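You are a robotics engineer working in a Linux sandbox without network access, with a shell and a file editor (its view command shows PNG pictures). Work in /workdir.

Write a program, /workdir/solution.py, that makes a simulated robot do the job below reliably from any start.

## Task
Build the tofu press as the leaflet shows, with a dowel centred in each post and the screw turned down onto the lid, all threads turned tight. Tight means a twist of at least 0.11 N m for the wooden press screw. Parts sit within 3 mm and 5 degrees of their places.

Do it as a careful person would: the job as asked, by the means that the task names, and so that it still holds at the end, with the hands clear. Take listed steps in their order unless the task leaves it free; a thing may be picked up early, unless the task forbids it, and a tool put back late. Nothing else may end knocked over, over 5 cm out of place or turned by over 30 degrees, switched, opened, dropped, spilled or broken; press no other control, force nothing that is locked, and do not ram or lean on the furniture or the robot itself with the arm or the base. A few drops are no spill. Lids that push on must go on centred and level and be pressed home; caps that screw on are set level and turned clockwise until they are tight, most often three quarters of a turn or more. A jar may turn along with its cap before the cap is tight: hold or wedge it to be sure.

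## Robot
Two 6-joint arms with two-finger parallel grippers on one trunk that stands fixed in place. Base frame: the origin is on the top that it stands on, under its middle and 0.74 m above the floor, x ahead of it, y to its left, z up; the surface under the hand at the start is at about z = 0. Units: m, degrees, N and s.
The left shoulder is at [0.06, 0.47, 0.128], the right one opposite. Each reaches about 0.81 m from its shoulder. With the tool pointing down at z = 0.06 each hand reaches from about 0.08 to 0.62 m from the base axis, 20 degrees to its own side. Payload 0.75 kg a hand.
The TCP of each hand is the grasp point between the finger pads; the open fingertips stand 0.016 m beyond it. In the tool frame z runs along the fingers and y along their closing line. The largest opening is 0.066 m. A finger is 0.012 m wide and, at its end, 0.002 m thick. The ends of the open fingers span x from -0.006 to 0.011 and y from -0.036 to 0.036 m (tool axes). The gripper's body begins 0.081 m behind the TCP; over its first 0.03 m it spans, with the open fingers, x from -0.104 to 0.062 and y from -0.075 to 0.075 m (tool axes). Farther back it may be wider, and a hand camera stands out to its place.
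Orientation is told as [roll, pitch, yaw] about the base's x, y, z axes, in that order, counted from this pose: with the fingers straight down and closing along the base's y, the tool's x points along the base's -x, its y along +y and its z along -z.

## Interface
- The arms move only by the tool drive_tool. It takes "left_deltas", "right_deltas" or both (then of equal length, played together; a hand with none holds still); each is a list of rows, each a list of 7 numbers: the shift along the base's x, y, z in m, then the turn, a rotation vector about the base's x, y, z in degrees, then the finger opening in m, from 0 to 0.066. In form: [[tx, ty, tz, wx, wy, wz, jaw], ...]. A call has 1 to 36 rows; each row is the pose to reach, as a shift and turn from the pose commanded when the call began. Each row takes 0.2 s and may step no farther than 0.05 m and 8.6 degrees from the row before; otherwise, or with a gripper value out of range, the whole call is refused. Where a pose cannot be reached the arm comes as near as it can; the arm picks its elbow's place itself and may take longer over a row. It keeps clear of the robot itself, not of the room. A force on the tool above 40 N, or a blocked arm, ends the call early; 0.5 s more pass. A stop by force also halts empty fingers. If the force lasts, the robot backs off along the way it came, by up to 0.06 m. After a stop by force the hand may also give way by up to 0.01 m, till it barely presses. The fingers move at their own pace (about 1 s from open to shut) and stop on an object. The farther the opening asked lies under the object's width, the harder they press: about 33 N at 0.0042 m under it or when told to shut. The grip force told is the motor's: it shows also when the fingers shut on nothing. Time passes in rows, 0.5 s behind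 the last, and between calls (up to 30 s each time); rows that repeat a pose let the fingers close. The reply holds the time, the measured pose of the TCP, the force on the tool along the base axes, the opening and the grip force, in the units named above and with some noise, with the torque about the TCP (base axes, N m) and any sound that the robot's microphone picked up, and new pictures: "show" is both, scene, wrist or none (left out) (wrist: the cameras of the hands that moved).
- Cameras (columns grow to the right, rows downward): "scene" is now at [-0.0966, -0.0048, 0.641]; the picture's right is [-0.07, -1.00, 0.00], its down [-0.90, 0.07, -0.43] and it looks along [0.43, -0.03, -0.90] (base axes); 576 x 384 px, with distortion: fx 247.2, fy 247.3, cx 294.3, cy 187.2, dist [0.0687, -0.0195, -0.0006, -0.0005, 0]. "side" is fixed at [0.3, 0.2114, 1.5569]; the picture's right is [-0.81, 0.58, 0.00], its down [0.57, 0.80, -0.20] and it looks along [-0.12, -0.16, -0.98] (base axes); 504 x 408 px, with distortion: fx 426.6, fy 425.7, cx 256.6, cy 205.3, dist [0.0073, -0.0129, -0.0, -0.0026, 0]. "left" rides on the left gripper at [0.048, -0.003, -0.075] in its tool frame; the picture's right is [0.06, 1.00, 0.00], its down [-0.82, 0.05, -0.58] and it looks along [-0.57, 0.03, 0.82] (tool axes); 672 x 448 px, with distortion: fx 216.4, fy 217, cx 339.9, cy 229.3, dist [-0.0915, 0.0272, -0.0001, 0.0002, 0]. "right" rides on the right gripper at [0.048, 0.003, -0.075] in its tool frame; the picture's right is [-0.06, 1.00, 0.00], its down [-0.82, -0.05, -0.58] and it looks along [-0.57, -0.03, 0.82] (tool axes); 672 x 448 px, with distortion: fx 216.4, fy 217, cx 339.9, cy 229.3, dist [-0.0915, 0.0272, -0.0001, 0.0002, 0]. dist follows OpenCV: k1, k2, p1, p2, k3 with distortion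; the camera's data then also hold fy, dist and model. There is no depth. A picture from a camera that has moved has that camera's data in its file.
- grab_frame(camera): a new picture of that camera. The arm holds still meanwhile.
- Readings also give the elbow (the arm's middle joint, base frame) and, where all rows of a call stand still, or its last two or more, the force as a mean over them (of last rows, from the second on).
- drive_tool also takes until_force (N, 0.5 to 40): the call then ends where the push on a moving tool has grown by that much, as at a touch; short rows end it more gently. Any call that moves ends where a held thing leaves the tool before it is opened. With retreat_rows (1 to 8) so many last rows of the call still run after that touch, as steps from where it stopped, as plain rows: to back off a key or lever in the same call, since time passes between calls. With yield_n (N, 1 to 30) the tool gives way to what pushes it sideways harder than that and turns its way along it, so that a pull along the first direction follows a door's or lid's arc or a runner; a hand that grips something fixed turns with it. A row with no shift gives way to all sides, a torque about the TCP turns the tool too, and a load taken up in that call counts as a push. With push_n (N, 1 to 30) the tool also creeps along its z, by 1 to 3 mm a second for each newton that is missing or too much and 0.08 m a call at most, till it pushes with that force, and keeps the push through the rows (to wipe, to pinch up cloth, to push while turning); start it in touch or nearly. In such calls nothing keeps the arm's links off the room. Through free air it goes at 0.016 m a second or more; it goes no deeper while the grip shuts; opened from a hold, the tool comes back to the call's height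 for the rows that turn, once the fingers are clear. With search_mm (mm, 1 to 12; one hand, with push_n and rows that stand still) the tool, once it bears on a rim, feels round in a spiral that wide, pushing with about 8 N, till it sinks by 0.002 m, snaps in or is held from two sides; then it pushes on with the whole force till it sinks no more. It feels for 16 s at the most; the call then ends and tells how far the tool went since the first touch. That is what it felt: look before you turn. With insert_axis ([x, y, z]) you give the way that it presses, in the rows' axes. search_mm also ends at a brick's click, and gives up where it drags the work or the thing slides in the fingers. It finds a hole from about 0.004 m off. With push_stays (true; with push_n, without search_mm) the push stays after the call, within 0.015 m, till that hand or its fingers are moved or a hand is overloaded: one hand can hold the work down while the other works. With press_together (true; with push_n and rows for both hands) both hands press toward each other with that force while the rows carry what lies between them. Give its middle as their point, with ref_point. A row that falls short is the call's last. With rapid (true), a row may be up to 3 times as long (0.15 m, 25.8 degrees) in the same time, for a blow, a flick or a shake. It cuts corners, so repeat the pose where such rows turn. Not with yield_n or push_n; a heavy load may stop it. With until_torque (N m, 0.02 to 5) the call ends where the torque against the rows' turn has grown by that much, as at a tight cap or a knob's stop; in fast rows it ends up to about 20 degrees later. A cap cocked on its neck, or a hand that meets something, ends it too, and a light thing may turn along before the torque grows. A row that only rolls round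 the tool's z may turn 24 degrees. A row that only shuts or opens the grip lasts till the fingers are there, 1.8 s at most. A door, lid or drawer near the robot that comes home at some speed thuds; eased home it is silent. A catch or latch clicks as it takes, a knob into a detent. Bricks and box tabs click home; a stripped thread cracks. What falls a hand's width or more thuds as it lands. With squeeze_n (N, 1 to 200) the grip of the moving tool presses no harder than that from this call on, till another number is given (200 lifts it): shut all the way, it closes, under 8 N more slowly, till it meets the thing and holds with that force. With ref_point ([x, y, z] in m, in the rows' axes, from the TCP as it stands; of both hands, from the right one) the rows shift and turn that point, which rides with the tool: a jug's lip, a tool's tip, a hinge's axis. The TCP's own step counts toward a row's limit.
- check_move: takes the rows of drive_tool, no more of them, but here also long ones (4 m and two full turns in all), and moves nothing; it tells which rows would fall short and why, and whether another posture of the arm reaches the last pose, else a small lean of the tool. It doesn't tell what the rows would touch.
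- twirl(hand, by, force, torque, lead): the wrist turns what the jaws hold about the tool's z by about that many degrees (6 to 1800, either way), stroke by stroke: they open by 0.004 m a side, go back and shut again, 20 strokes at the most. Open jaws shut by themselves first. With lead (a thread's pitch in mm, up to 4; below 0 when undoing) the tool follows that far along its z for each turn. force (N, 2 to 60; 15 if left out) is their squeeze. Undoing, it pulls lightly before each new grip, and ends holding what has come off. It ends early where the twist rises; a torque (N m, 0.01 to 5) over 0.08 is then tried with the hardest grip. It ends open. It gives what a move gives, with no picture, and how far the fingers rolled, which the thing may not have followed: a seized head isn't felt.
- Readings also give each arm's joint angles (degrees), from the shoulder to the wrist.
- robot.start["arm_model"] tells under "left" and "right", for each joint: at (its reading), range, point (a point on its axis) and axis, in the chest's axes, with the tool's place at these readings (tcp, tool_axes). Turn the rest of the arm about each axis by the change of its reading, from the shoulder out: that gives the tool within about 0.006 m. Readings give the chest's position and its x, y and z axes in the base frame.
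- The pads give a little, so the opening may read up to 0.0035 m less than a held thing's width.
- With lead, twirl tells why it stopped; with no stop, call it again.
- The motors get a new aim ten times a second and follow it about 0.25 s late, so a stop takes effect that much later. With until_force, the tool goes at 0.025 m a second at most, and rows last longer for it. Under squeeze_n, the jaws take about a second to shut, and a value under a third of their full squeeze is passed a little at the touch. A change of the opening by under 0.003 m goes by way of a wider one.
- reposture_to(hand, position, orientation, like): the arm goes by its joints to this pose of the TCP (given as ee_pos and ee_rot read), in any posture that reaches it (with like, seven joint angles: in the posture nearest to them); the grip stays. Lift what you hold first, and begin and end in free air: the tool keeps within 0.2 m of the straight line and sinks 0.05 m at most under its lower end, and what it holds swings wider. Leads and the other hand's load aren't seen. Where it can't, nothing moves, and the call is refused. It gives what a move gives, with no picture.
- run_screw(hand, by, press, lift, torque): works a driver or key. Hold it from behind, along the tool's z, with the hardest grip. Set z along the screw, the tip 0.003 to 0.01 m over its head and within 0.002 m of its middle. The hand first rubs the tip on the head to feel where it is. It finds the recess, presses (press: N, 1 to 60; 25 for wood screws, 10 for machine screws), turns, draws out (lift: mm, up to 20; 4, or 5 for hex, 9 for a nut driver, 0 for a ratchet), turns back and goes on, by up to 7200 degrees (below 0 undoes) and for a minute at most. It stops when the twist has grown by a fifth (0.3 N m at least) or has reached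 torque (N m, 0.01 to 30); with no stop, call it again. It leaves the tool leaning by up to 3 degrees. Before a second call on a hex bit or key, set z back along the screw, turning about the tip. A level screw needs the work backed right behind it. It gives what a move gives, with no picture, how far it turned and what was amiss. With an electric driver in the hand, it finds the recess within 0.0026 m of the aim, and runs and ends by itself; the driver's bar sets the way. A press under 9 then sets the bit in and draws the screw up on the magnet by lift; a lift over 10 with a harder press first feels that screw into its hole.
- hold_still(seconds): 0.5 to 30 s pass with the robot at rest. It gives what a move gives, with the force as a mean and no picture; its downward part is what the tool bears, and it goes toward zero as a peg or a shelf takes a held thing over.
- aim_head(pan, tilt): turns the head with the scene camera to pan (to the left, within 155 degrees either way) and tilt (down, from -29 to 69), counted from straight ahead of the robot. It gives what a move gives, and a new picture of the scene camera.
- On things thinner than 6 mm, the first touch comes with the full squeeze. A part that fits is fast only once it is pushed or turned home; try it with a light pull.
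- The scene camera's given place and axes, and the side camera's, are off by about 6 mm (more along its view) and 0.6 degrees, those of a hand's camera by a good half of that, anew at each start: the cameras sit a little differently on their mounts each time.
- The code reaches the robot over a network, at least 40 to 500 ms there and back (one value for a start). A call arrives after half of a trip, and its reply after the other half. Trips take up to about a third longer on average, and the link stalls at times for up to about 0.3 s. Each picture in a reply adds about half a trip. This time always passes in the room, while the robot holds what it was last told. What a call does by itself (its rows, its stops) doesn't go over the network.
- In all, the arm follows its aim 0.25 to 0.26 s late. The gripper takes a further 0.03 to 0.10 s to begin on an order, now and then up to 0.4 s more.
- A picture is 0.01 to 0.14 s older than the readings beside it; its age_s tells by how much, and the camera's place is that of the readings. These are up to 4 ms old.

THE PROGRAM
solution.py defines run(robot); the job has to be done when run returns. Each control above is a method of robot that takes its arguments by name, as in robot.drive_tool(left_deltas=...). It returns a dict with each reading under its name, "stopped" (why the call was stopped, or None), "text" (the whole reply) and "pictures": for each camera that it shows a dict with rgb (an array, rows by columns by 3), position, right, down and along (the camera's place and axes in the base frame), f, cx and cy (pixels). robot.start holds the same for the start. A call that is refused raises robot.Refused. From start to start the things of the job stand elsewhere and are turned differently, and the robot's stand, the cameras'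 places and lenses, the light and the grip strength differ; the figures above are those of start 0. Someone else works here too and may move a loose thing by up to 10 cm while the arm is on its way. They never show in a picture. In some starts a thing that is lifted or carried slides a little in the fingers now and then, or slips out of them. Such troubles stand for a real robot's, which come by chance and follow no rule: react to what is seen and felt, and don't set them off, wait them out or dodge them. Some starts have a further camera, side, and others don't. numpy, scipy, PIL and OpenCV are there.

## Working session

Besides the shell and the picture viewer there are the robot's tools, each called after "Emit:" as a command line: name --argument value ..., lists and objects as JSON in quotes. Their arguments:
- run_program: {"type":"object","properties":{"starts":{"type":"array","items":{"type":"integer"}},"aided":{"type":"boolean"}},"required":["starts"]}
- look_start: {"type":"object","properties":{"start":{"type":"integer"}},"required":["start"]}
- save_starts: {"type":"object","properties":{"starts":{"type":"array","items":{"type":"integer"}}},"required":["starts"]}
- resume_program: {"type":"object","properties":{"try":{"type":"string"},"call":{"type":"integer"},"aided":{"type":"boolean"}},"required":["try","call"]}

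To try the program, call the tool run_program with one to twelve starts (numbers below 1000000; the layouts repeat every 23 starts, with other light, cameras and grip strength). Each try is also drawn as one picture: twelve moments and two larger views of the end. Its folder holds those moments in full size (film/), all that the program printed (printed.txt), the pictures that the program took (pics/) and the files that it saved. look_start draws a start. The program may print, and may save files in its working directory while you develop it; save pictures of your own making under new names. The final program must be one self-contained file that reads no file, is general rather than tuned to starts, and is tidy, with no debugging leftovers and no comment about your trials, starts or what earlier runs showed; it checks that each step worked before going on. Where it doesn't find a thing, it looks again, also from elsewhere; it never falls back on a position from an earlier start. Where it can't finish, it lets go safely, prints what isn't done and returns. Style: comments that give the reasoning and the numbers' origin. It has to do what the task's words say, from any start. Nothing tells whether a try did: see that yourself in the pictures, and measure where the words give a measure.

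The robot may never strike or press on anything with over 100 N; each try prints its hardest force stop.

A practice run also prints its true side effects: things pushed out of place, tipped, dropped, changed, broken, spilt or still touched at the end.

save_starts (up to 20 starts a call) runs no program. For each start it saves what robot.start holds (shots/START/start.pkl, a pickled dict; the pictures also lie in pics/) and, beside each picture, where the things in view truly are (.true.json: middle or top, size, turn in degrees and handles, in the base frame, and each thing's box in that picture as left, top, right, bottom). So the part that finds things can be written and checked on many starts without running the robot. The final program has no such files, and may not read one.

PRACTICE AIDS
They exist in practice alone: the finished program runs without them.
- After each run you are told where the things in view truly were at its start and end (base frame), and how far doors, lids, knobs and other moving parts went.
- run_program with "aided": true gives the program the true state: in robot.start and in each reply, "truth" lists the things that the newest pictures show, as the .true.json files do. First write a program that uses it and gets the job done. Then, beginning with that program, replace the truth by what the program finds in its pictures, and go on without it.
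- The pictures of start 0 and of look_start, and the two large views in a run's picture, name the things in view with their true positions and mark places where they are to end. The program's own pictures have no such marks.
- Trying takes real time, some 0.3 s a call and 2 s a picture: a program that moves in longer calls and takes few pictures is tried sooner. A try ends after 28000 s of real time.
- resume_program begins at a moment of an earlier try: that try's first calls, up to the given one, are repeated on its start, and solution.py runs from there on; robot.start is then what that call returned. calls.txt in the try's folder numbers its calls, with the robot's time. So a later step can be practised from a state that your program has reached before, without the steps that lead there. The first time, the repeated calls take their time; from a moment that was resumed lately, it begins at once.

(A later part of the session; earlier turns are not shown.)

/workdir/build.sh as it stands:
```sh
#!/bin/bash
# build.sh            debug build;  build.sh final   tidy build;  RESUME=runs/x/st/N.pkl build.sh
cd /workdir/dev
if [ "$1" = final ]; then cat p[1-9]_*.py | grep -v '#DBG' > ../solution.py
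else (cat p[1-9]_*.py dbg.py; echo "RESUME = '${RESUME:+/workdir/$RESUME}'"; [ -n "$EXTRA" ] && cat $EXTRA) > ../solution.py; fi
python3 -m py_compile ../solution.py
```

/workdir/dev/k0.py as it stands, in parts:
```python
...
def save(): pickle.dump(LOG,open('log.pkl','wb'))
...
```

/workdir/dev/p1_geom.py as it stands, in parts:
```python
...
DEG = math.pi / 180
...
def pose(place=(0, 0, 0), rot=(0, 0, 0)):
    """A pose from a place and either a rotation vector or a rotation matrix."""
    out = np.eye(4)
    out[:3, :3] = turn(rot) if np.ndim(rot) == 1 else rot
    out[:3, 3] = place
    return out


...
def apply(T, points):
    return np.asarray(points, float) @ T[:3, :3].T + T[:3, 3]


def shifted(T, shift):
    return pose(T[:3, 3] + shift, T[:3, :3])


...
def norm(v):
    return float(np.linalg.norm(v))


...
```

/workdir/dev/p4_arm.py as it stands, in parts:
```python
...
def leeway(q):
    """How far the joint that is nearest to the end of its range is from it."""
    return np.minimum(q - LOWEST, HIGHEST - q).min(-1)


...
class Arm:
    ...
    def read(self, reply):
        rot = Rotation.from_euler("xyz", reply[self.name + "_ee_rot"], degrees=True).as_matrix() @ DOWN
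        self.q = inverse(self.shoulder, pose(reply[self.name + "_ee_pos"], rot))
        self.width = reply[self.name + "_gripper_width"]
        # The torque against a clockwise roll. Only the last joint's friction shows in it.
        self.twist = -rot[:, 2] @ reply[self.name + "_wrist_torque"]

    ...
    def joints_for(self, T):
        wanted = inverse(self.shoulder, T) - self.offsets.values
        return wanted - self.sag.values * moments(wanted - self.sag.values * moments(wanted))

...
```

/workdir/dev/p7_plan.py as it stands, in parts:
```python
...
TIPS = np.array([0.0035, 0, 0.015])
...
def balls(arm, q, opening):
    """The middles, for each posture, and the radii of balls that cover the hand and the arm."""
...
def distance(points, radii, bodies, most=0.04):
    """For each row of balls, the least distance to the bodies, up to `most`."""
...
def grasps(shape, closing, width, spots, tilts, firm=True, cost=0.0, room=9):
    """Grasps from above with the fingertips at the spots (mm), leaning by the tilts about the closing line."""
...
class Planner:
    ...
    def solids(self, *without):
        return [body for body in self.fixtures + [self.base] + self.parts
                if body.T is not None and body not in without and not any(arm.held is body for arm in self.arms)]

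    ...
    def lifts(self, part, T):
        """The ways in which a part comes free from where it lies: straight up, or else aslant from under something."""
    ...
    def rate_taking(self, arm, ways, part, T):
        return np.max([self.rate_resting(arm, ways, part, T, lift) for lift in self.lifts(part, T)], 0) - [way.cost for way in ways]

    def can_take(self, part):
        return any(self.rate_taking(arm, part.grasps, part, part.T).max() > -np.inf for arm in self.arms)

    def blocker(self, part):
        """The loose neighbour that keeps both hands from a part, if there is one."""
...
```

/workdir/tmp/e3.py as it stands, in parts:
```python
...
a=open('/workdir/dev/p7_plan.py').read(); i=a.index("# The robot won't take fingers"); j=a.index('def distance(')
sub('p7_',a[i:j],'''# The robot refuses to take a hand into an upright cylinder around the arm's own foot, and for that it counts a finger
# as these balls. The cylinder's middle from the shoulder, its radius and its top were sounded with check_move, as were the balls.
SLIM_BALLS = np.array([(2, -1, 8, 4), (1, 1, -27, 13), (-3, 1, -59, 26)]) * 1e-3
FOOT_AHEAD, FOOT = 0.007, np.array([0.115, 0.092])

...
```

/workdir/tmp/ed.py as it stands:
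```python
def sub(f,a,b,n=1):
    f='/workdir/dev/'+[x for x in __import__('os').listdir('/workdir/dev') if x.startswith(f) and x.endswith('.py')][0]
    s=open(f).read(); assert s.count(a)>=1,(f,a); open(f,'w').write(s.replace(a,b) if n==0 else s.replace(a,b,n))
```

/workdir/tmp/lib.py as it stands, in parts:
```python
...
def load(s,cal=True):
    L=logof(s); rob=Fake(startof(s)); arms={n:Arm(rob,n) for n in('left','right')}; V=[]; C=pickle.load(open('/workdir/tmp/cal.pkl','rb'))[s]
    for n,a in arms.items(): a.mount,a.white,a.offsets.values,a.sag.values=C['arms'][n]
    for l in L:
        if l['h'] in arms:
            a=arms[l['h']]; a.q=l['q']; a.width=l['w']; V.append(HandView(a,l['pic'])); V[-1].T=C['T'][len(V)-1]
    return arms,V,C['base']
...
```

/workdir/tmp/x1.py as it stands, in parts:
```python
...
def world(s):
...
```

```bash
cd /workdir/tmp; cat > f6.py <<'E'
exec(open("/workdir/tmp/mock.py").read().rsplit("if __name__",1)[0])
print=builtins.print
J=world(9); p=J.kinds['post'][1]; a=J.arms[1]; s=J.kinds['screw'][0]
print(p.T.round(3)); print(J.leaflet.T.round(3)); print(J.can_take(s), J.blocker(p))
s.T=None
print(np.sort(J.rate_taking(a,p.grasps,p,p.T))[-4:])
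for lift in J.lifts(p,p.T):
  rows=[]
  for g in p.grasps:
    tools=np.array([shifted(p.T,lift)@g.T,p.T@g.T,p.T@g.T@pose(-.03*Z),p.T@g.T@pose(-.06*Z)]); q=a.joints_for(tools)
    if leeway(q).min()<0: continue
    m,r=balls(a,q,g.opening); S=J.solids(p)
    d=np.array([[distance(m[:,j:j+1],r[j:j+1],[b]) for j in range(len(r))] for b in S]); b,j,k=np.unravel_index(d.argmin(),d.shape)
    rows.append((round(float(min(d.min(),(m[...,2]-r).min()+.003))*1e3,1),getattr(S[b],'name',S[b] is J.leaflet and 'leaflet'),int(j),int(k),round(float((m[...,2]-r).min())*1e3,1),(apply(g.T,TIPS)*1e3).round().tolist(),g.width,round(math.acos(-tools[1][2,2])/DEG),round(leeway(q).min()/DEG)))
  print((lift*1e3).round(), sorted(rows,key=lambda r:-r[0])[:2])
E
timeout 200 python3 f6.py 2>&1 | tail -22 | cut -c1-260
```

```text
[[-0.    0.43  0.9   0.62]
 [-0.05 -0.9   0.43 -0.19]
 [ 1.   -0.05  0.03  0.01]
 [ 0.    0.    0.    1.  ]]
[[ 1.   -0.02  0.    0.53]
 [ 0.02  1.   -0.    0.02]
 [-0.    0.    1.    0.  ]
 [ 0.    0.    0.    1.  ]]
True None
[-inf -inf -inf -inf]
[22.  0. 45.] [(0.2, 'leaflet', 7, 1, 9.6, [0.0, 0.0, -75.0], 0.04, 32, 15), (-4.0, 'leaflet', 17, 1, 9.9, [0.0, 0.0, -75.0], 0.04, 17, 29)]
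[-16. -16.  45.] [(0.2, 'leaflet', 7, 1, 9.6, [0.0, 0.0, -75.0], 0.04, 32, 15), (-4.0, 'leaflet', 17, 1, 9.9, [0.0, 0.0, -75.0], 0.04, 17, 30)]
[ -0. -22.  45.] [(0.2, 'leaflet', 7, 1, 9.6, [0.0, 0.0, -75.0], 0.04, 32, 15), (-4.0, 'leaflet', 17, 1, 9.9, [0.0, 0.0, -75.0], 0.04, 17, 30)]
[ 16. -16.  45.] [(0.2, 'leaflet', 7, 1, 9.6, [0.0, 0.0, -75.0], 0.04, 32, 15), (-4.0, 'leaflet', 17, 1, 9.9, [0.0, 0.0, -75.0], 0.04, 17, 30)]
[41.  0. 29.] [(-5.8, 'leaflet', 9, 0, 9.6, [0.0, 0.0, -75.0], 0.04, 32, 15), (-10.8, 'leaflet', 9, 0, 9.9, [0.0, 0.0, -75.0], 0.04, 17, 24)]
[-29. -29.  29.] [(0.2, 'leaflet', 7, 1, 9.6, [0.0, 0.0, -75.0], 0.04, 32, 15), (-4.0, 'leaflet', 17, 1, 9.9, [0.0, 0.0, -75.0], 0.04, 17, 30)]
[ -0. -41.  29.] [(0.2, 'leaflet', 7, 1, 9.6, [0.0, 0.0, -75.0], 0.04, 32, 15), (-4.0, 'leaflet', 17, 1, 9.9, [0.0, 0.0, -75.0], 0.04, 17, 30)]
[ 29. -29.  29.] [(0.2, 'leaflet', 7, 1, 9.6, [0.0, 0.0, -75.0], 0.04, 32, 15), (-4.0, 'leaflet', 17, 1, 9.9, [0.0, 0.0, -75.0], 0.04, 17, 29)]
```

```bash
cd /workdir/tmp; python3 - <<'E'
from PIL import Image
import glob,json,numpy as np
fs=sorted(glob.glob('../runs/013_start9/pics/0*_right.png'))
out=[]
P=np.array([0.60,-0.2,0.02])
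for f in fs:
    j=json.load(open(f[:-4]+'.json')); 
    p=np.array(j['position']); d=P-p; z=d@j['along']; u=j['cx']+j['f']*(d@j['right'])/z; v=j['cy']+j['f']*(d@j['down'])/z
    if z>0 and 30<u<640 and 30<v<420: out.append((np.linalg.norm(d),f,u,v))
out.sort(); print([(round(a,2),f[-13:],int(u),int(v)) for a,f,u,v in out])
W=Image.new('RGB',(1500,500))
for k,(a,f,u,v) in enumerate(out[:3]):
    W.paste(Image.open(f).crop((int(u-80),int(v-80),int(u+80),int(v+80))).resize((500,500),Image.LANCZOS),(500*k,0))
W.save('a.png')
E
```

```text
[(np.float64(0.43), '043_right.png', 260, 217), (np.float64(0.43), '040_right.png', 409, 160), (np.float64(0.45), '000_right.png', 515, 260), (np.float64(0.48), '031_right.png', 115, 49), (np.float64(0.53), '039_right.png', 402, 246), (np.float64(0.54), '036_right.png', 361, 347), (np.float64(0.55), '034_right.png', 292, 260), (np.float64(0.56), '045_right.png', 223, 253), (np.float64(0.56), '037_right.png', 122, 172)]
```

View /workdir/tmp/a.png

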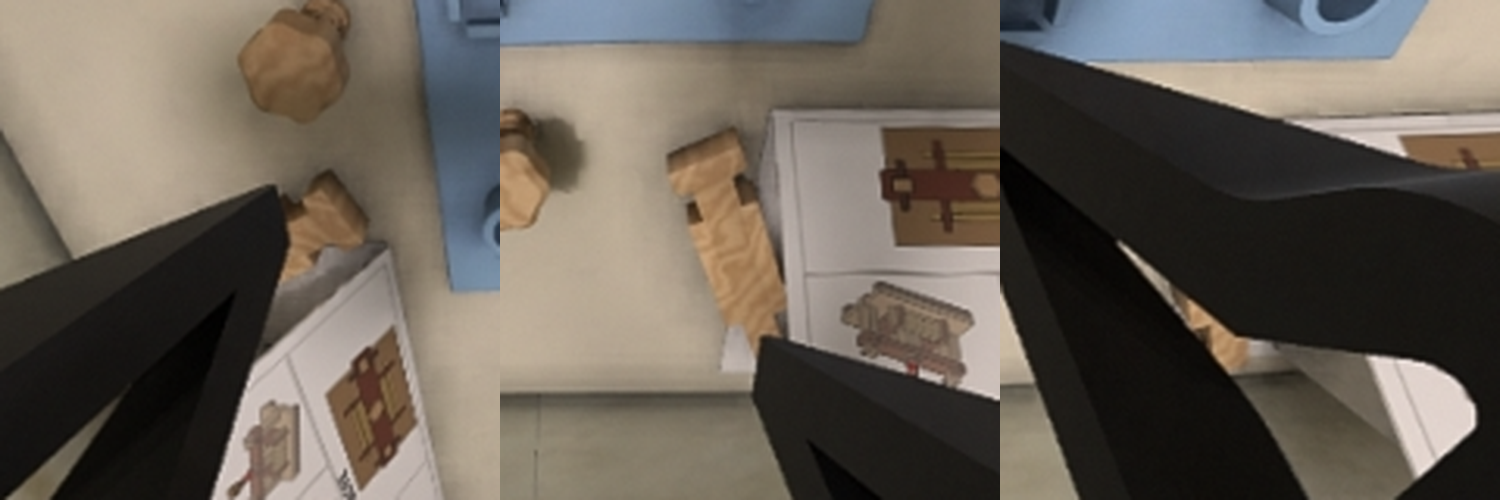

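```bash
cd /workdir/tmp; python3 - <<'E'
from ed import sub
sub('p7_', '''                      + grasps(post, Y, 40, [(0, 0, 15), (0, 0, -10), (0, 0, -38), (0, 0, -75)], around, False)),
''', '''                      + grasps(post, Y, 40, [(0, 0, 15), (0, 0, -10), (0, 0, -38), (0, 0, -75)], around, False)
                      + grasps(post, Y, 40, [(0, 0, -75)], around, False, cost=1, room=4)),
''')
E
cd ..; ./build.sh; cd tmp; timeout 100 python3 f6.py 2>&1 | tail -10 | head -4 | cut -c1-260; TO=200 timeout 250 python3 mock.py 9 2>&1 | tail -5 | cut -c1-700
```

```text
True None
[-inf -inf -inf  0.4]
[22.  0. 45.] [(4.4, 'leaflet', 7, 1, 9.8, [0.0, 0.0, -75.0], 0.04, 32, 15), (0.2, 'leaflet', 7, 1, 9.6, [0.0, 0.0, -75.0], 0.04, 32, 15)]
[-16. -16.  45.] [(4.4, 'leaflet', 7, 1, 9.8, [0.0, 0.0, -75.0], 0.04, 32, 15), (0.2, 'leaflet', 7, 1, 9.6, [0.0, 0.0, -75.0], 0.04, 32, 15)]
9:0 drag loL4.9 loL4.7 shL4.8 shL4.6 liL4.6 poR4.8 via-poR via-poR poR4.3 beR4.4 doR3.9 re-do1 doR3.6 re-do1 scR4.5 OK []  828s cpu 62
```

```bash
cd /workdir/tmp; (W=600 TO=130 timeout 560 python3 mock.py 1:1 2:2 3:3 4:4 > m1.txt 2>&1 &) ; W=600 TO=130 timeout 560 python3 mock.py 6:1 7:2 8:3 12:4 > m2.txt 2>&1; sleep 15; cat m1.txt m2.txt | tail -12 | cut -c1-700
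```

```text
1:1 drag loL4.9 loL4.8 shL4.8 DROP-sh[0, 0, -1]  <while clearing up: the short side isn't in the hand> shL4.8 via-shL DROP-sh[0, 0, 1]  <while clearing up: the short side isn't in the hand> shL4.9 DROP-sh[0, 0, 1]  <while clearing up: the short side isn't in the hand> shL4.8 liL4.7 DROP-li[1, 0, 0]  <while clearing up: the lid isn't in the hand> via-liL liL4.9 poR4.8 poR4.3 beR4.7 doR3.8 re-do1 doR3.5 re-do1 scR4.5 OK []  1256s cpu 41
2:2 via-beR via-liL drag loL4.9 loL4.7 shL4.8 shL4.6 liL4.9 poR4.8 DROP-po[0, 1, 0]  <while clearing up: the post isn't in the hand> poL4.7 poR4.3 beR4.6 DROP-be[0, 1, 0]  <while clearing up: the beam isn't in the hand> <trouble: the beam can't be taken where it lies> <trouble: the beam can't be taken where it lies> <trouble: the beam can't be taken where it lies> <trouble: the beam can't be taken where it lies> <trouble: the beam can't be taken where it lies> <trouble: the beam can't be taken where it lies> <trouble: the beam can't be taken where it lies> <trouble: the beam can't be taken where i []  1498s cpu 130
3:3 drag loL4.9 loL4.8 shL4.8 shL4.7 liL4.9 poR4.8 DROP-po[0, 0, 1]  <while clearing up: the post isn't in the hand> poR4.8 poR4.3 beR4.7 doR3.8 re-do1 doR3.7 re-do1 scR4.5 OK []  860s cpu 24
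4:4 via-beR DROP-be[0, 0, 1]  <while clearing up: the beam isn't in the hand> drag loL4.9 loL4.7 shL4.7 shL4.5 liL4.9 DROP-li[-1, 0, 0]  <while clearing up: the lid isn't in the hand> liL3.6 poR4.8 poR4.3 beR4.6 doR3.9 re-do1 doR3.9 re-do1 scR4.5 OK []  1004s cpu 49
6:1 via-liL drag loL4.9 loL4.8 DROP-lo[0, -1, 0]  <while clearing up: the long side isn't in the hand> via-loR DROP-lo[0, 1, 0]  <while clearing up: the long side isn't in the hand> via-loR DROP-lo[0, 1, 0]  <while clearing up: the long side isn't in the hand> via-loR loR5.0 shL4.8 DROP-sh[0, 1, 0]  <while clearing up: the short side isn't in the hand> shL4.7 via-shL DROP-sh[0, -1, 0]  <while clearing up: the short side isn't in the hand> via-shL DROP-sh[0, 0, 1]  <while clearing up: the short side isn't in the hand> shL4.5 liL4.9 poR4.8 poR4.1 beR4.6 doR4.0 DROP-do[0, 0, 1]  <while clearing up: t []  1699s cpu 79
7:2 drag loL4.9 loL4.7 shL4.8 shL4.7 DROP-sh[0, 1, 0]  <while clearing up: the short side isn't in the hand> via-shL DROP-sh[0, 0, 1]  <while clearing up: the short side isn't in the hand> shL4.9 liL4.9 poR4.8 poR4.3 beR4.3 doR3.8 re-do1 doR3.4 re-do1 scR4.5 DROP-sc[0, 1, 0]  <while clearing up: the screw isn't in the hand> via-scR DROP-sc[0, 0, 1]  <while clearing up: the screw isn't in the hand> scR4.5 OK []  1270s cpu 44
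8:3 via-beR drag loL4.9 loL4.7 shL4.7 shL4.6 liL4.9 DROP-li[-1, 0, 0]  <while clearing up: the lid isn't in the hand> via-liL DROP-li[0, 0, -1]  <while clearing up: the lid isn't in the hand> via-liL via-liL via-liL via-liL via-liL via-liL via-liL via-liL via-liL via-liL via-liL via-liL via-liL TIMEOUT []  935s cpu 130
12:4 via-liL DROP-li[0, 0, -1]  <while clearing up: the lid isn't in the hand> drag loL4.9 loL4.8 shL4.8 shL4.6 via-liL via-liL DROP-li[0, -1, 0]  <while clearing up: the lid isn't in the hand> via-liL liL4.9 poR4.8 poR4.2 beR4.0 doR3.8 re-do1 doR3.4 DROP-do[0, 0, 1]  <while clearing up: the dowel isn't in the hand> doR3.9 re-do1 scR4.5 OK []  1189s cpu 45
```

```bash
cd /workdir; cp -r dev dev_bak_028; ./build.sh; free -m | head -2
```

```text
               total        used        free      shared  buff/cache   available
Mem:            3987         341        3480          13         398        3646
```

Emit:
run_program --starts '[32,42,56,28,38,45,27,29]' --aided true

```text
start 32: the program ran to its end; ended at 1467 s after 829 calls; force stops 0; side effects: none; picture: runs/028_start32/film.png
truly, at the start (base frame, m): tofu press base middle [0.256, 0.014, 0.02], turned -100.0 degrees; long mould side middle [0.462, 0.404, 0.04], turned -86.0 degrees; short mould side middle [0.337, 0.405, 0.038], turned -86.0 degrees; press post middle [0.075, -0.157, 0.082], turned -38.0 degrees; beam dowel middle [0.349, -0.205, 0.024], turned -91.0 degrees; long mould side middle [0.402, 0.4, 0.04], turned -86.0 degrees; short mould side middle [0.277, 0.401, 0.038], turned -86.0 degrees; press post middle [0.621, -0.197, 0.016], turned 90.0 degrees; beam dowel middle [0.348, -0.275, 0.024], turned -91.0 degrees; mould lid middle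 [0.112, 0.247, 0.038], turned -145.0 degrees; press beam middle [0.27, -0.426, 0.028], turned 53.0 degrees; wooden press screw middle [0.537, -0.335, 0.039], turned -85.0 degrees; blue draining board middle [0.363, -0.306, 0.018], turned -91.0 degrees; blue draining board middle [0.371, 0.343, 0.011], turned -86.0 degrees
truly, at the end (base frame, m): tofu press base middle [0.248, -0.01, 0.02], turned 177.0 degrees; long mould side middle [0.246, -0.055, 0.065], turned -3.0 degrees; short mould side middle [0.188, -0.008, 0.068], turned -93.0 degrees; press post middle [0.359, -0.015, 0.088], turned 177.0 degrees; beam dowel middle [0.36, -0.016, 0.146], turned -3.0 degrees; long mould side middle [0.25, 0.035, 0.065], turned 177.0 degrees; short mould side middle [0.308, -0.013, 0.068], turned -93.0 degrees; press post middle [0.136, -0.004, 0.088], turned -3.0 degrees; beam dowel middle [0.136, -0.003, 0.146], turned 178.0 degrees; mould lid middle [0.248, -0.011, 0.078], turned -3.0 degrees; press beam middle [0.247, -0.009, 0.135], turned 177.0 degrees; wooden press screw middle [0.247, -0.009, 0.155], turned -56.0 degrees; blue draining board middle [0.371, 0.343, 0.011], turned -86.0 degrees; blue draining board middle [0.363, -0.306, 0.018], turned -90.0 degrees
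55 the base is let go early: the press isn't where it was
59 trouble: the press isn't where it was
114 the base is let go early: the press isn't where it was
829 The press is built and its screw is tight.
829 1467s END cpu 299

start 42: the program ran to its end; ended at 1231 s after 689 calls; force stops 0; side effects: none; picture: runs/028_start42/film.png
truly, at the start (base frame, m): tofu press base middle [0.325, 0.039, 0.02], turned 6.0 degrees; long mould side middle [0.379, 0.495, 0.04], turned -90.0 degrees; short mould side middle [0.254, 0.506, 0.038], turned -90.0 degrees; press post middle [0.235, -0.398, 0.092], turned 174.0 degrees; beam dowel middle [0.302, -0.188, 0.024], turned -93.0 degrees; long mould side middle [0.319, 0.495, 0.04], turned -90.0 degrees; short mould side middle [0.194, 0.506, 0.038], turned -90.0 degrees; press post middle [0.326, -0.426, 0.092], turned 157.0 degrees; beam dowel middle [0.299, -0.258, 0.024], turned -93.0 degrees; mould lid middle [0.084, 0.244, 0.038], turned -91.0 degrees; press beam middle [0.121, -0.214, 0.015], turned -101.0 degrees; wooden press screw middle [0.469, -0.306, 0.039], turned -173.0 degrees; blue draining board middle [0.312, -0.289, 0.018], turned -93.0 degrees; blue draining board middle [0.284, 0.44, 0.011], turned -90.0 degrees; tofu press leaflet middle [0.58, 0.057, 0.133], turned -90.0 degrees
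truly, at the end (base frame, m): tofu press base middle [0.241, -0.001, 0.02], turned 0.0 degrees; long mould side middle [0.241, 0.045, 0.065], turned -180.0 degrees; short mould side middle [0.181, -0.001, 0.068], turned -90.0 degrees; press post middle [0.129, -0.002, 0.088], turned -180.0 degrees; beam dowel middle [0.13, -0.001, 0.146], turned 0.0 degrees; long mould side middle [0.241, -0.045, 0.065], turned 0.0 degrees; short mould side middle [0.301, 0.0, 0.068], turned -89.0 degrees; press post middle [0.354, 0.0, 0.088], turned 0.0 degrees; beam dowel middle [0.353, 0.001, 0.146], turned -180.0 degrees; mould lid middle [0.241, -0.001, 0.078], turned 0.0 degrees; press beam middle [0.241, -0.001, 0.135], turned -180.0 degrees; wooden press screw middle [0.241, -0.001, 0.155], turned 128.0 degrees; blue draining board middle [0.284, 0.44, 0.011], turned -90.0 degrees; blue draining board middle [0.311, -0.289, 0.018], turned -93.0 degrees
689 The press is built and its screw is tight.
689 1230s END cpu 259

start 56: the program ran to its end; ended at 1265 s after 736 calls; force stops 0; side effects: none; picture: runs/028_start56/film.png
truly, at the start (base frame, m): tofu press base middle [0.29, 0.034, 0.02], turned 12.0 degrees; long mould side middle [0.395, 0.48, 0.04], turned -88.0 degrees; short mould side middle [0.269, 0.486, 0.038], turned -88.0 degrees; press post middle [0.426, -0.348, 0.092], turned -36.0 degrees; beam dowel middle [0.29, -0.179, 0.024], turned -90.0 degrees; long mould side middle [0.335, 0.478, 0.04], turned -88.0 degrees; short mould side middle [0.209, 0.485, 0.038], turned -88.0 degrees; press post middle [0.414, -0.254, 0.092], turned -126.0 degrees; beam dowel middle [0.29, -0.249, 0.024], turned -90.0 degrees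; mould lid middle [0.291, 0.235, 0.044], turned -83.0 degrees; press beam middle [0.205, -0.28, 0.033], turned -90.0 degrees; wooden press screw middle [0.441, -0.462, 0.039], turned -174.0 degrees; tofu press leaflet middle [0.567, -0.01, 0.133], turned -94.0 degrees; blue draining board middle [0.305, -0.28, 0.018], turned -90.0 degrees; blue draining board middle [0.301, 0.422, 0.011], turned -88.0 degrees
truly, at the end (base frame, m): tofu press base middle [0.258, -0.006, 0.02], turned -2.0 degrees; long mould side middle [0.259, 0.038, 0.065], turned 178.0 degrees; short mould side middle [0.198, -0.005, 0.068], turned 88.0 degrees; press post middle [0.146, -0.003, 0.088], turned -2.0 degrees; beam dowel middle [0.371, -0.009, 0.146], turned 177.0 degrees; long mould side middle [0.257, -0.052, 0.065], turned 178.0 degrees; short mould side middle [0.319, -0.009, 0.068], turned -91.0 degrees; press post middle [0.37, -0.009, 0.088], turned 178.0 degrees; beam dowel middle [0.146, -0.004, 0.146], turned -2.0 degrees; mould lid middle [0.258, -0.006, 0.078], turned 178.0 degrees; press beam middle [0.258, -0.006, 0.135], turned 178.0 degrees; wooden press screw middle [0.258, -0.006, 0.155], turned -113.0 degrees; blue draining board middle [0.301, 0.422, 0.011], turned -88.0 degrees; blue draining board middle [0.304, -0.28, 0.018], turned -90.0 degrees
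736 The press is built and its screw is tight.
736 1265s END cpu 262

start 28: the program ran to its end; ended at 1716 s after 914 calls; force stops 0; side effects: none; picture: runs/028_start28/film.png
truly, at the start (base frame, m): tofu press base middle [0.364, 0.032, 0.02], turned 87.0 degrees; long mould side middle [0.45, 0.419, 0.04], turned -94.0 degrees; short mould side middle [0.326, 0.437, 0.038], turned -94.0 degrees; press post middle [0.618, -0.383, 0.082], turned -16.0 degrees; beam dowel middle [0.317, -0.226, 0.024], turned -91.0 degrees; long mould side middle [0.39, 0.423, 0.04], turned -94.0 degrees; short mould side middle [0.266, 0.442, 0.038], turned -94.0 degrees; press post middle [0.421, -0.112, 0.057], turned 178.0 degrees; beam dowel middle [0.316, -0.296, 0.024], turned -91.0 degrees; mould lid middle [0.198, 0.302, 0.045], turned 64.0 degrees; press beam middle [0.137, -0.191, 0.015], turned -120.0 degrees; wooden press screw middle [0.353, -0.364, 0.049], turned 114.0 degrees; blue draining board middle [0.351, 0.37, 0.011], turned -94.0 degrees; tofu press leaflet middle [0.59, -0.022, 0.133], turned -91.0 degrees; blue draining board middle [0.33, -0.328, 0.018], turned -91.0 degrees
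truly, at the end (base frame, m): tofu press base middle [0.258, -0.012, 0.02], turned -3.0 degrees; long mould side middle [0.26, 0.033, 0.065], turned 177.0 degrees; short mould side middle [0.198, -0.009, 0.068], turned -93.0 degrees; press post middle [0.145, -0.006, 0.088], turned -4.0 degrees; beam dowel middle [0.145, -0.006, 0.146], turned -3.0 degrees; long mould side middle [0.256, -0.057, 0.065], turned -3.0 degrees; short mould side middle [0.318, -0.016, 0.068], turned -93.0 degrees; press post middle [0.369, -0.018, 0.088], turned -3.0 degrees; beam dowel middle [0.37, -0.019, 0.146], turned -3.0 degrees; mould lid middle [0.258, -0.012, 0.078], turned 177.0 degrees; press beam middle [0.257, -0.012, 0.135], turned -3.0 degrees; wooden press screw middle [0.257, -0.012, 0.155], turned 65.0 degrees; blue draining board middle [0.351, 0.37, 0.011], turned -94.0 degrees; blue draining board middle [0.33, -0.328, 0.018], turned -91.0 degrees
89 the base is let go early: the press isn't where it was
93 trouble: the press isn't where it was
322 trouble: the left arm can't go straight to where it should
417 trouble: the post isn't where it was
914 The press is built and its screw is tight.
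914 1716s END cpu 334

start 38: the program ran to its end; ended at 1342 s after 697 calls; force stops 0; side effects: none; picture: runs/028_start38/film.png
truly, at the start (base frame, m): tofu press base middle [0.403, 0.042, 0.02], turned 99.0 degrees; long mould side middle [0.396, 0.441, 0.04], turned -100.0 degrees; short mould side middle [0.275, 0.473, 0.038], turned -100.0 degrees; press post middle [0.628, -0.426, 0.082], turned -108.0 degrees; beam dowel middle [0.333, -0.27, 0.024], turned -87.0 degrees; long mould side middle [0.337, 0.452, 0.04], turned -100.0 degrees; short mould side middle [0.216, 0.484, 0.038], turned -100.0 degrees; press post middle [0.602, -0.348, 0.013], turned -110.0 degrees; beam dowel middle [0.337, -0.34, 0.024], turned -87.0 degrees; mould lid middle [0.328, 0.251, 0.048], turned 3.0 degrees; press beam middle [0.198, -0.258, 0.021], turned -99.0 degrees; wooden press screw middle [0.364, -0.406, 0.049], turned 22.0 degrees; blue draining board middle [0.293, 0.404, 0.011], turned -100.0 degrees; tofu press leaflet middle [0.63, 0.028, 0.133], turned -91.0 degrees; blue draining board middle [0.353, -0.37, 0.018], turned -87.0 degrees
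truly, at the end (base frame, m): tofu press base middle [0.256, -0.007, 0.02], turned -179.0 degrees; long mould side middle [0.258, -0.052, 0.065], turned 1.0 degrees; short mould side middle [0.196, -0.008, 0.068], turned 91.0 degrees; press post middle [0.368, -0.005, 0.088], turned 1.0 degrees; beam dowel middle [0.144, -0.01, 0.146], turned -179.0 degrees; long mould side middle [0.256, 0.038, 0.065], turned 1.0 degrees; short mould side middle [0.317, -0.006, 0.068], turned -88.0 degrees; press post middle [0.144, -0.009, 0.088], turned 1.0 degrees; beam dowel middle [0.368, -0.005, 0.146], turned 1.0 degrees; mould lid middle [0.256, -0.007, 0.078], turned -179.0 degrees; press beam middle [0.256, -0.007, 0.135], turned -179.0 degrees; wooden press screw middle [0.256, -0.007, 0.155], turned 74.0 degrees; blue draining board middle [0.29, 0.404, 0.011], turned -100.0 degrees; blue draining board middle [0.356, -0.37, 0.018], turned -88.0 degrees
697 The press is built and its screw is tight.
697 1342s END cpu 240

start 45: the program ran to its end; ended at 1561 s after 810 calls; force stops 0; side effects: none; picture: runs/028_start45/film.png
truly, at the start (base frame, m): tofu press base middle [0.302, 0.083, 0.02], turned -84.0 degrees; long mould side middle [0.411, 0.469, 0.04], turned -90.0 degrees; short mould side middle [0.286, 0.479, 0.038], turned -90.0 degrees; press post middle [0.346, -0.5, 0.013], turned 169.0 degrees; beam dowel middle [0.223, -0.149, 0.024], turned -79.0 degrees; long mould side middle [0.351, 0.469, 0.04], turned -90.0 degrees; short mould side middle [0.226, 0.479, 0.038], turned -90.0 degrees; press post middle [0.249, -0.299, 0.092], turned 89.0 degrees; beam dowel middle [0.236, -0.218, 0.024], turned -79.0 degrees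; mould lid middle [0.169, 0.297, 0.045], turned 87.0 degrees; press beam middle [0.073, -0.196, 0.015], turned 94.0 degrees; wooden press screw middle [0.342, -0.188, 0.049], turned 112.0 degrees; blue draining board middle [0.316, 0.414, 0.011], turned -90.0 degrees; tofu press leaflet middle [0.554, -0.045, 0.133], turned -95.0 degrees; blue draining board middle [0.257, -0.246, 0.018], turned -79.0 degrees
truly, at the end (base frame, m): tofu press base middle [0.249, -0.005, 0.02], turned -178.0 degrees; long mould side middle [0.247, 0.04, 0.065], turned -178.0 degrees; short mould side middle [0.189, -0.007, 0.068], turned 92.0 degrees; press post middle [0.361, 0.0, 0.088], turned 3.0 degrees; beam dowel middle [0.361, 0.001, 0.146], turned 2.0 degrees; long mould side middle [0.251, -0.05, 0.065], turned 2.0 degrees; short mould side middle [0.309, -0.002, 0.068], turned 93.0 degrees; press post middle [0.137, -0.01, 0.088], turned -177.0 degrees; beam dowel middle [0.138, -0.011, 0.146], turned -178.0 degrees; mould lid middle [0.249, -0.004, 0.078], turned -178.0 degrees; press beam middle [0.249, -0.005, 0.135], turned 3.0 degrees; wooden press screw middle [0.249, -0.005, 0.155], turned -166.0 degrees; blue draining board middle [0.316, 0.414, 0.011], turned -90.0 degrees; blue draining board middle [0.256, -0.265, 0.018], turned -80.0 degrees
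72 the base is let go early: the press isn't where it was
76 trouble: the press isn't where it was
810 The press is built and its screw is tight.
810 1560s END cpu 297

start 27: the program ran to its end; ended at 3227 s after 1565 calls; force stops 0; side effects: none; picture: runs/028_start27/film.png
truly, at the start (base frame, m): tofu press base middle [0.313, 0.05, 0.02], turned -157.0 degrees; long mould side middle [0.46, 0.427, 0.04], turned -93.0 degrees; short mould side middle [0.335, 0.444, 0.038], turned -93.0 degrees; press post middle [0.603, -0.245, 0.082], turned 125.0 degrees; beam dowel middle [0.311, -0.203, 0.024], turned -94.0 degrees; long mould side middle [0.4, 0.43, 0.04], turned -93.0 degrees; short mould side middle [0.276, 0.447, 0.038], turned -93.0 degrees; press post middle [0.33, -0.376, 0.092], turned -155.0 degrees; beam dowel middle [0.306, -0.273, 0.024], turned -94.0 degrees; mould lid middle [0.271, 0.278, 0.048], turned -7.0 degrees; press beam middle [0.153, -0.254, 0.02], turned 93.0 degrees; wooden press screw middle [0.333, -0.455, 0.049], turned -8.0 degrees; tofu press leaflet middle [0.614, 0.027, 0.133], turned -89.0 degrees; blue draining board middle [0.362, 0.377, 0.011], turned -93.0 degrees; blue draining board middle [0.319, -0.305, 0.018], turned -94.0 degrees
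truly, at the end (base frame, m): tofu press base middle [0.248, -0.015, 0.02], turned 175.0 degrees; long mould side middle [0.251, 0.031, 0.065], turned 175.0 degrees; short mould side middle [0.188, -0.009, 0.068], turned -95.0 degrees; press post middle [0.135, -0.005, 0.088], turned 176.0 degrees; beam dowel middle [0.359, -0.024, 0.146], turned -5.0 degrees; long mould side middle [0.244, -0.059, 0.065], turned -5.0 degrees; short mould side middle [0.307, -0.018, 0.068], turned 85.0 degrees; press post middle [0.359, -0.023, 0.088], turned 175.0 degrees; beam dowel middle [0.135, -0.005, 0.146], turned 175.0 degrees; mould lid middle [0.248, -0.014, 0.078], turned -5.0 degrees; press beam middle [0.247, -0.014, 0.135], turned -5.0 degrees; wooden press screw middle [0.367, -0.528, 0.039], turned 34.0 degrees; blue draining board middle [0.362, 0.377, 0.011], turned -93.0 degrees; blue draining board middle [0.322, -0.301, 0.018], turned -94.0 degrees
556 trouble: the screw isn't where it was
1565 Not done: a screw isn't in its place; the screw isn't tight
1565 3227s END cpu 595

start 29: the program ran to its end; ended at 1682 s after 926 calls; force stops 0; side effects: none; picture: runs/028_start29/film.png
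truly, at the start (base frame, m): tofu press base middle [0.405, 0.026, 0.02], turned -95.0 degrees; long mould side middle [0.418, 0.411, 0.04], turned -106.0 degrees; short mould side middle [0.3, 0.456, 0.038], turned -106.0 degrees; press post middle [0.603, -0.309, 0.082], turned 149.0 degrees; beam dowel middle [0.34, -0.229, 0.024], turned -90.0 degrees; long mould side middle [0.36, 0.428, 0.04], turned -106.0 degrees; short mould side middle [0.243, 0.473, 0.038], turned -106.0 degrees; press post middle [0.584, -0.414, 0.082], turned -179.0 degrees; beam dowel middle [0.34, -0.299, 0.024], turned -90.0 degrees; mould lid middle [0.211, 0.0, 0.038], turned 74.0 degrees; press beam middle [0.167, -0.298, 0.015], turned 101.0 degrees; wooden press screw middle [0.469, -0.207, 0.049], turned -9.0 degrees; blue draining board middle [0.311, 0.385, 0.011], turned -106.0 degrees; blue draining board middle [0.355, -0.33, 0.018], turned -90.0 degrees; tofu press leaflet middle [0.622, -0.023, 0.133], turned -88.0 degrees
truly, at the end (base frame, m): tofu press base middle [0.246, 0.001, 0.02], turned 177.0 degrees; long mould side middle [0.244, -0.044, 0.065], turned -3.0 degrees; short mould side middle [0.307, -0.003, 0.068], turned -93.0 degrees; press post middle [0.359, -0.004, 0.088], turned 177.0 degrees; beam dowel middle [0.359, -0.004, 0.146], turned -3.0 degrees; long mould side middle [0.249, 0.046, 0.065], turned 177.0 degrees; short mould side middle [0.186, 0.004, 0.068], turned 87.0 degrees; press post middle [0.135, 0.008, 0.088], turned 177.0 degrees; beam dowel middle [0.135, 0.009, 0.146], turned 177.0 degrees; mould lid middle [0.246, 0.0, 0.078], turned 176.0 degrees; press beam middle [0.247, 0.002, 0.135], turned 177.0 degrees; wooden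 press screw middle [0.247, 0.002, 0.155], turned -12.0 degrees; blue draining board middle [0.311, 0.385, 0.011], turned -106.0 degrees; blue draining board middle [0.358, -0.327, 0.018], turned -90.0 degrees
72 the base is let go early: the press isn't where it was
232 trouble: the left hand stopped: stopped in row 7 (left hand): the held thing left the tool; the commanded pose is now the measured one
233 while clearing up: the lid isn't in the hand
737 trouble: the screw isn't where it was let go
926 The press is built and its screw is tight.
926 1682s END cpu 338
```

```bash
cd /workdir/tmp; cat lg.sh; grep -n -E "ASIDE|PLAN|PRINT|spot|grip |at grasp|again screw|found" ../runs/028_start27/log.txt | grep -E "screw|PRINT" | head -40 | cut -c1-200
```

```text
#!/bin/bash
# lg.sh run [from call] : log without fit lines
sed 's/np.float64//g' /workdir/runs/$1/log.txt | awk -v n=${2:-0} '($1+0>=n)||($1!~/^[0-9]+$/)' | grep -v -E "${3:-  fit }" | cut -c1-${4:-150}
10:46 92s found screw (np.float64(0.77), array([ 342.16, -454.5 ,   50.45]), array([0.02, 0.04, 1.  ]))
596:554 1030s PLAN screw right 4.62 cost 0 [  0.   0. 135.]
597:556 1035s spot screw 0.0 [0.0 0.0 0.0 | 0.0 0.0 0.0]
598:556 1035s PRINT trouble: the screw isn't where it was
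611:601 1125s found screw (np.float64(0.86), array([ 337.24, -547.14,   38.67]), array([ 0.01,  0.03, -1.  ]))
613:601 1125s ASIDE screw right [ 337.24 -547.14   38.67] [ 0.01  0.03 -1.  ] [ 346.1  -523.59   39.  ] [ 0.  0. -1.]
614:604 1163s spot screw 0.7 [-2.0 2.0 0.9 | 0.7 0.8 -0.3]
615:606 1165s spot screw 0.7 [0.3 -1.1 -1.1 | -0.4 0.7 -0.3]
616:607 1167s at grasp screw [-0.0 0.3 -0.3 | -0.0 0.0 0.4]
617:610 1171s grip screw 0.62 [2.7 -0.3 3.4 | -0.5 0.5 0.3] 0.0423
618:613 1186s grip screw 0.63 [0.1 0.1 0.1 | 0.1 0.0 -0.5] 0.0423
619:618 1193s spot screw 0.76 [0.2 -0.8 -0.3 | -0.1 0.6 -0.0]
621:620 1202s ASIDE screw right [ 346.35 -524.41   38.73] [ 0.01 -0.01 -1.  ] [ 342.34 -558.84   39.  ] [ 0.  0. -1.]
622:622 1212s spot screw 0.75 [0.4 0.5 0.3 | -1.1 -0.3 0.3]
623:624 1214s spot screw 0.73 [-0.0 -0.2 -0.7 | -0.4 -0.1 -1.2]
624:625 1216s at grasp screw [-0.4 -0.3 0.2 | -0.3 0.0 -0.0]
625:628 1219s grip screw 0.64 [-0.0 -0.3 -0.1 | 0.1 0.9 -0.2] 0.0413
626:631 1232s grip screw 0.6 [-0.2 0.4 0.3 | 0.0 -0.1 -0.3] 0.0413
627:636 1239s spot screw 0.74 [-1.6 -2.3 -0.6 | 0.2 0.2 -0.8]
629:637 1245s ASIDE screw right [ 340.7  -561.1    38.39] [-0.  0. -1.] [ 458.57 -553.45   39.  ] [ 0.  0. -1.]
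630:639 1257s spot screw 0.73 [1.3 -1.4 1.5 | -0.3 0.3 1.7]
631:641 1259s spot screw 0.66 [0.4 2.0 -1.5 | 1.1 -0.2 -0.9]
632:642 1262s at grasp screw [0.1 -0.1 0.7 | -0.0 0.2 0.0]
633:645 1266s grip screw 0.59 [1.9 -0.3 1.7 | -0.3 4.6 0.3] 0.0426
634:648 1279s grip screw 0.6 [0.2 0.1 -0.0 | -0.1 0.6 -0.1] 0.0426
635:653 1286s spot screw 0.69 [1.4 -0.3 -1.2 | -0.6 -0.3 1.8]
637:654 1291s ASIDE screw right [ 459.95 -553.77   37.82] [-0.01 -0.   -1.  ] [ 377.97 -532.84   39.  ] [ 0.  0. -1.]
638:656 1300s spot screw 0.72 [-0.1 0.1 0.3 | 0.3 0.3 -0.9]
639:658 1303s spot screw 0.69 [0.3 -0.6 -0.7 | -0.5 -0.2 -0.2]
640:659 1305s at grasp screw [-0.0 1.1 -0.1 | -0.1 0.1 0.0]
641:662 1308s grip screw 0.59 [0.7 -0.0 1.0 | 0.4 0.4 -0.2] 0.0425
642:664 1313s grip screw 0.65 [0.0 -0.1 -0.1 | -0.2 0.1 0.1] 0.0425
643:669 1320s spot screw 0.74 [1.6 1.4 -0.2 | -1.3 0.0 0.9]
645:671 1327s ASIDE screw right [ 379.56 -531.47   38.84] [-0.02  0.01 -1.  ] [ 514.57 -536.18   39.  ] [ 0.  0. -1.]
646:673 1336s spot screw 0.74 [0.0 -1.8 0.4 | 1.1 0.2 -1.0]
647:675 1338s spot screw 0.71 [-0.3 1.3 -0.4 | 1.2 0.2 -0.4]
648:676 1340s at grasp screw [0.6 -0.2 0.3 | -0.1 0.1 0.2]
649:679 1344s grip screw 0.62 [-1.2 0.1 -0.1 | 0.3 0.2 0.1] 0.0412
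650:682 1358s grip screw 0.65 [0.0 -0.1 0.1 | -0.1 0.0 -0.1] 0.0412
651:687 1365s spot screw 0.68 [0.8 1.3 -1.1 | -0.6 0.1 1.3]
```

```bash
cd /workdir/tmp; for s in 32 28 45 29; do echo == $s; grep -n -E "dragging|DRAGGED|PRINT|fit own|at grasp base|survey" ../runs/028_start$s/log.txt | head -22 | cut -c1-150; done
```

```text
== 32
1:46 84s survey [9, 9] [255.25  16.06  20.04]
14:48 118s   fit own 0.91 0 [2.0 -0.7 0.6 | -0.1 0.2 -0.0]
16:50 120s   fit own 0.91 0 [0.7 0.1 0.7 | -0.1 0.2 -0.0]
18:51 122s at grasp base [-0.1 -0.0 -0.8 | 0.1 -0.4 0.0]
19:55 129s   fit own 0.11 29 [0.0 0.0 0.0 | 0.0 0.0 0.0]
20:55 129s PRINT the base is let go early: the press isn't where it was
21:59 134s   fit own 0.42 25 [0.0 0.0 0.0 | 0.0 0.0 0.0]
22:59 134s PRINT trouble: the press isn't where it was
24:105 221s survey again 2 0.95 [232.5   -6.78  20.04] 18.3
37:108 243s   fit own 0.93 0 [1.0 -1.8 0.8 | 0.3 -0.2 -0.2]
39:110 244s   fit own 0.93 0 [-0.3 -1.0 1.0 | 0.4 -0.2 -0.0]
41:111 246s at grasp base [0.2 -1.7 1.7 | -0.2 0.1 0.0]
42:114 250s   fit own 0.24 29 [0.0 0.0 0.0 | 0.0 0.0 0.0]
43:114 250s PRINT the base is let go early: the press isn't where it was
44:118 256s   fit own 0.49 20 [-8.9 -7.7 0.0 | 0.7 -1.0 -8.5]
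46:118 256s DRAGGED right [-15.1 1.1 -0.2 | -0.6 1.0 13.1]
48:123 278s   fit own 0.92 1 [3.8 -0.1 0.7 | 0.4 -0.2 0.2]
50:125 280s   fit own 0.94 0 [-0.9 -1.3 1.2 | 0.3 -0.2 0.0]
52:127 282s   fit own 0.93 0 [-0.3 -0.8 1.2 | 0.3 -0.2 -0.1]
54:128 283s at grasp base [0.8 0.4 -0.6 | 0.1 0.1 -0.0]
55:131 286s   fit own 0.78 4 [0.4 -4.2 1.4 | 0.3 -0.1 -5.2]
57:131 286s   dragging [17.8 -0.3 0.0 | 0.0 0.0 -10.0]
== 28
1:46 89s survey [10, 9] [360.58  36.47  20.19]
30:82 219s   fit own 0.92 0 [2.2 1.5 -0.2 | -0.6 0.4 0.4]
32:84 221s   fit own 0.91 0 [1.2 1.5 -0.2 | -0.7 0.3 -0.1]
34:85 223s at grasp base [1.1 0.0 0.2 | 0.4 -0.0 0.1]
35:89 231s   fit own 0.1 29 [0.0 0.0 0.0 | 0.0 0.0 0.0]
36:89 231s PRINT the base is let go early: the press isn't where it was
37:93 237s   fit own 0.12 29 [0.0 0.0 0.0 | 0.0 0.0 0.0]
38:93 237s PRINT trouble: the press isn't where it was
40:139 326s survey again 2 0.94 [294.8    8.25  19.99] 24.6
53:141 344s   fit own 0.93 0 [0.9 -0.4 1.5 | 0.3 0.3 -0.3]
55:143 346s   fit own 0.92 0 [1.1 -0.4 1.4 | 0.2 0.4 0.0]
57:144 348s at grasp base [-0.6 -0.3 -0.2 | -0.2 -0.1 -0.0]
58:147 351s   fit own 0.87 1 [0.3 -0.2 2.3 | 0.4 0.4 -0.7]
60:147 351s   dragging [-8.4 2.2 0.0 | 0.0 0.0 -1.2]
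61:149 353s   fit own 0.87 1 [0.7 -0.9 2.5 | 0.4 0.4 0.2]
63:149 353s   dragging [-3.7 1.8 0.0 | 0.0 0.0 1.0]
64:153 358s   fit own 0.92 0 [2.2 -1.6 2.3 | 0.4 0.4 0.3]
66:153 358s DRAGGED right [3.2 -1.8 -2.4 | -0.4 -0.4 -1.3]
77:167 386s   fit own 0.89 0 [2.8 -0.7 -0.0 | -0.2 0.6 0.1]
82:170 388s   fit own 0.88 0 [1.1 1.1 -0.6 | -0.3 0.5 -0.1]
88:174 391s   fit own 0.87 0 [-0.4 0.7 -0.2 | -0.3 0.0 0.4]
92:179 396s   fit own 0.93 0 [-0.0 1.1 -0.4 | -0.2 0.0 0.0]
== 45
1:46 92s survey [9, 9] [305.31  83.97  20.06]
22:65 172s   fit own 0.93 0 [3.2 -0.3 0.7 | 0.3 0.3 0.2]
24:67 174s   fit own 0.92 0 [1.2 -1.1 1.0 | 0.2 0.4 0.1]
26:68 176s at grasp base [0.8 -0.2 -1.0 | 0.1 0.0 0.2]
27:72 184s   fit own 0.09 29 [0.0 0.0 0.0 | 0.0 0.0 0.0]
28:72 184s PRINT the base is let go early: the press isn't where it was
29:76 191s   fit own 0.08 29 [0.0 0.0 0.0 | 0.0 0.0 0.0]
30:76 191s PRINT trouble: the press isn't where it was
32:123 290s survey again 2 0.96 [294.27  30.66  20.03] 36.3
49:125 324s   fit own 0.91 0 [2.8 -1.5 2.1 | -0.0 0.3 -0.3]
51:127 326s   fit own 0.89 0 [1.4 0.0 2.2 | 0.0 0.4 -0.1]
53:128 328s at grasp base [-0.3 -1.1 0.2 | -0.1 0.2 0.1]
54:131 333s   fit own 0.82 1 [-2.2 1.6 2.0 | 0.3 0.5 -2.7]
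56:131 333s   dragging [-5.4 0.7 0.0 | 0.0 0.0 -3.8]
57:133 335s   fit own 0.84 0 [0.8 -0.6 1.9 | 0.3 0.6 0.0]
59:133 335s   dragging [-1.3 0.2 0.0 | 0.0 0.0 -0.3]
60:137 340s   fit own 0.93 0 [1.4 -1.3 1.5 | 0.2 0.4 0.3]
62:137 340s DRAGGED right [1.5 0.2 -1.5 | -0.2 -0.4 0.0]
73:151 369s   fit own 0.91 0 [1.8 -0.5 1.3 | -0.0 0.6 0.7]
78:154 372s   fit own 0.88 0 [1.7 1.1 1.0 | -0.1 0.6 0.0]
86:160 377s   fit own 0.88 0 [1.5 0.2 1.1 | -0.1 0.7 0.0]
90:165 383s   fit own 0.93 0 [1.4 0.2 0.9 | -0.0 0.6 -0.0]
== 29
1:46 86s survey [10, 10] [410.1   25.22  20.17]
22:65 155s   fit own 0.93 0 [1.4 1.2 -0.3 | -0.5 0.3 0.2]
24:67 157s   fit own 0.91 0 [0.8 1.3 -0.2 | -0.6 0.2 0.0]
26:68 158s at grasp base [0.0 -0.5 0.4 | 0.2 0.2 -0.1]
27:72 167s   fit own 0.12 29 [0.0 0.0 0.0 | 0.0 0.0 0.0]
28:72 167s PRINT the base is let go early: the press isn't where it was
29:76 173s   fit own 0.73 21 [2.7 10.5 0.7 | -0.1 0.5 -11.1]
31:76 173s DRAGGED left [33.2 7.2 -0.4 | 0.1 -0.5 17.0]
33:79 186s   fit own 0.91 0 [0.9 1.4 2.3 | 0.3 0.7 -0.4]
35:81 187s   fit own 0.89 0 [1.7 -0.8 2.2 | 0.3 0.7 0.0]
37:82 189s at grasp base [0.2 0.2 0.7 | -0.1 0.1 -0.0]
38:85 192s   fit own 0.82 1 [0.5 -0.2 2.7 | 0.5 0.7 -0.6]
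40:85 192s   dragging [-5.4 2.0 0.0 | 0.0 0.0 -0.7]
41:87 194s   fit own 0.82 1 [1.2 -1.2 3.1 | 0.5 0.6 0.2]
43:87 194s   dragging [-2.5 1.6 0.0 | 0.0 0.0 0.9]
44:91 198s   fit own 0.91 0 [1.9 -2.1 2.7 | 0.5 0.6 0.1]
46:91 198s DRAGGED right [2.6 -0.9 -2.8 | -0.5 -0.6 -1.0]
57:105 233s   fit own 0.91 1 [-0.5 -3.4 0.4 | -0.2 -0.1 0.6]
62:108 236s   fit own 0.9 0 [-0.1 1.6 0.2 | -0.1 0.0 0.1]
71:115 242s   fit own 0.9 0 [0.4 0.2 0.4 | -0.1 0.2 0.0]
75:120 246s   fit own 0.94 0 [1.0 0.5 0.3 | -0.0 0.4 -0.2]
88:137 289s   fit own 0.88 0 [1.6 -0.3 0.1 | 0.0 0.6 0.2]
```

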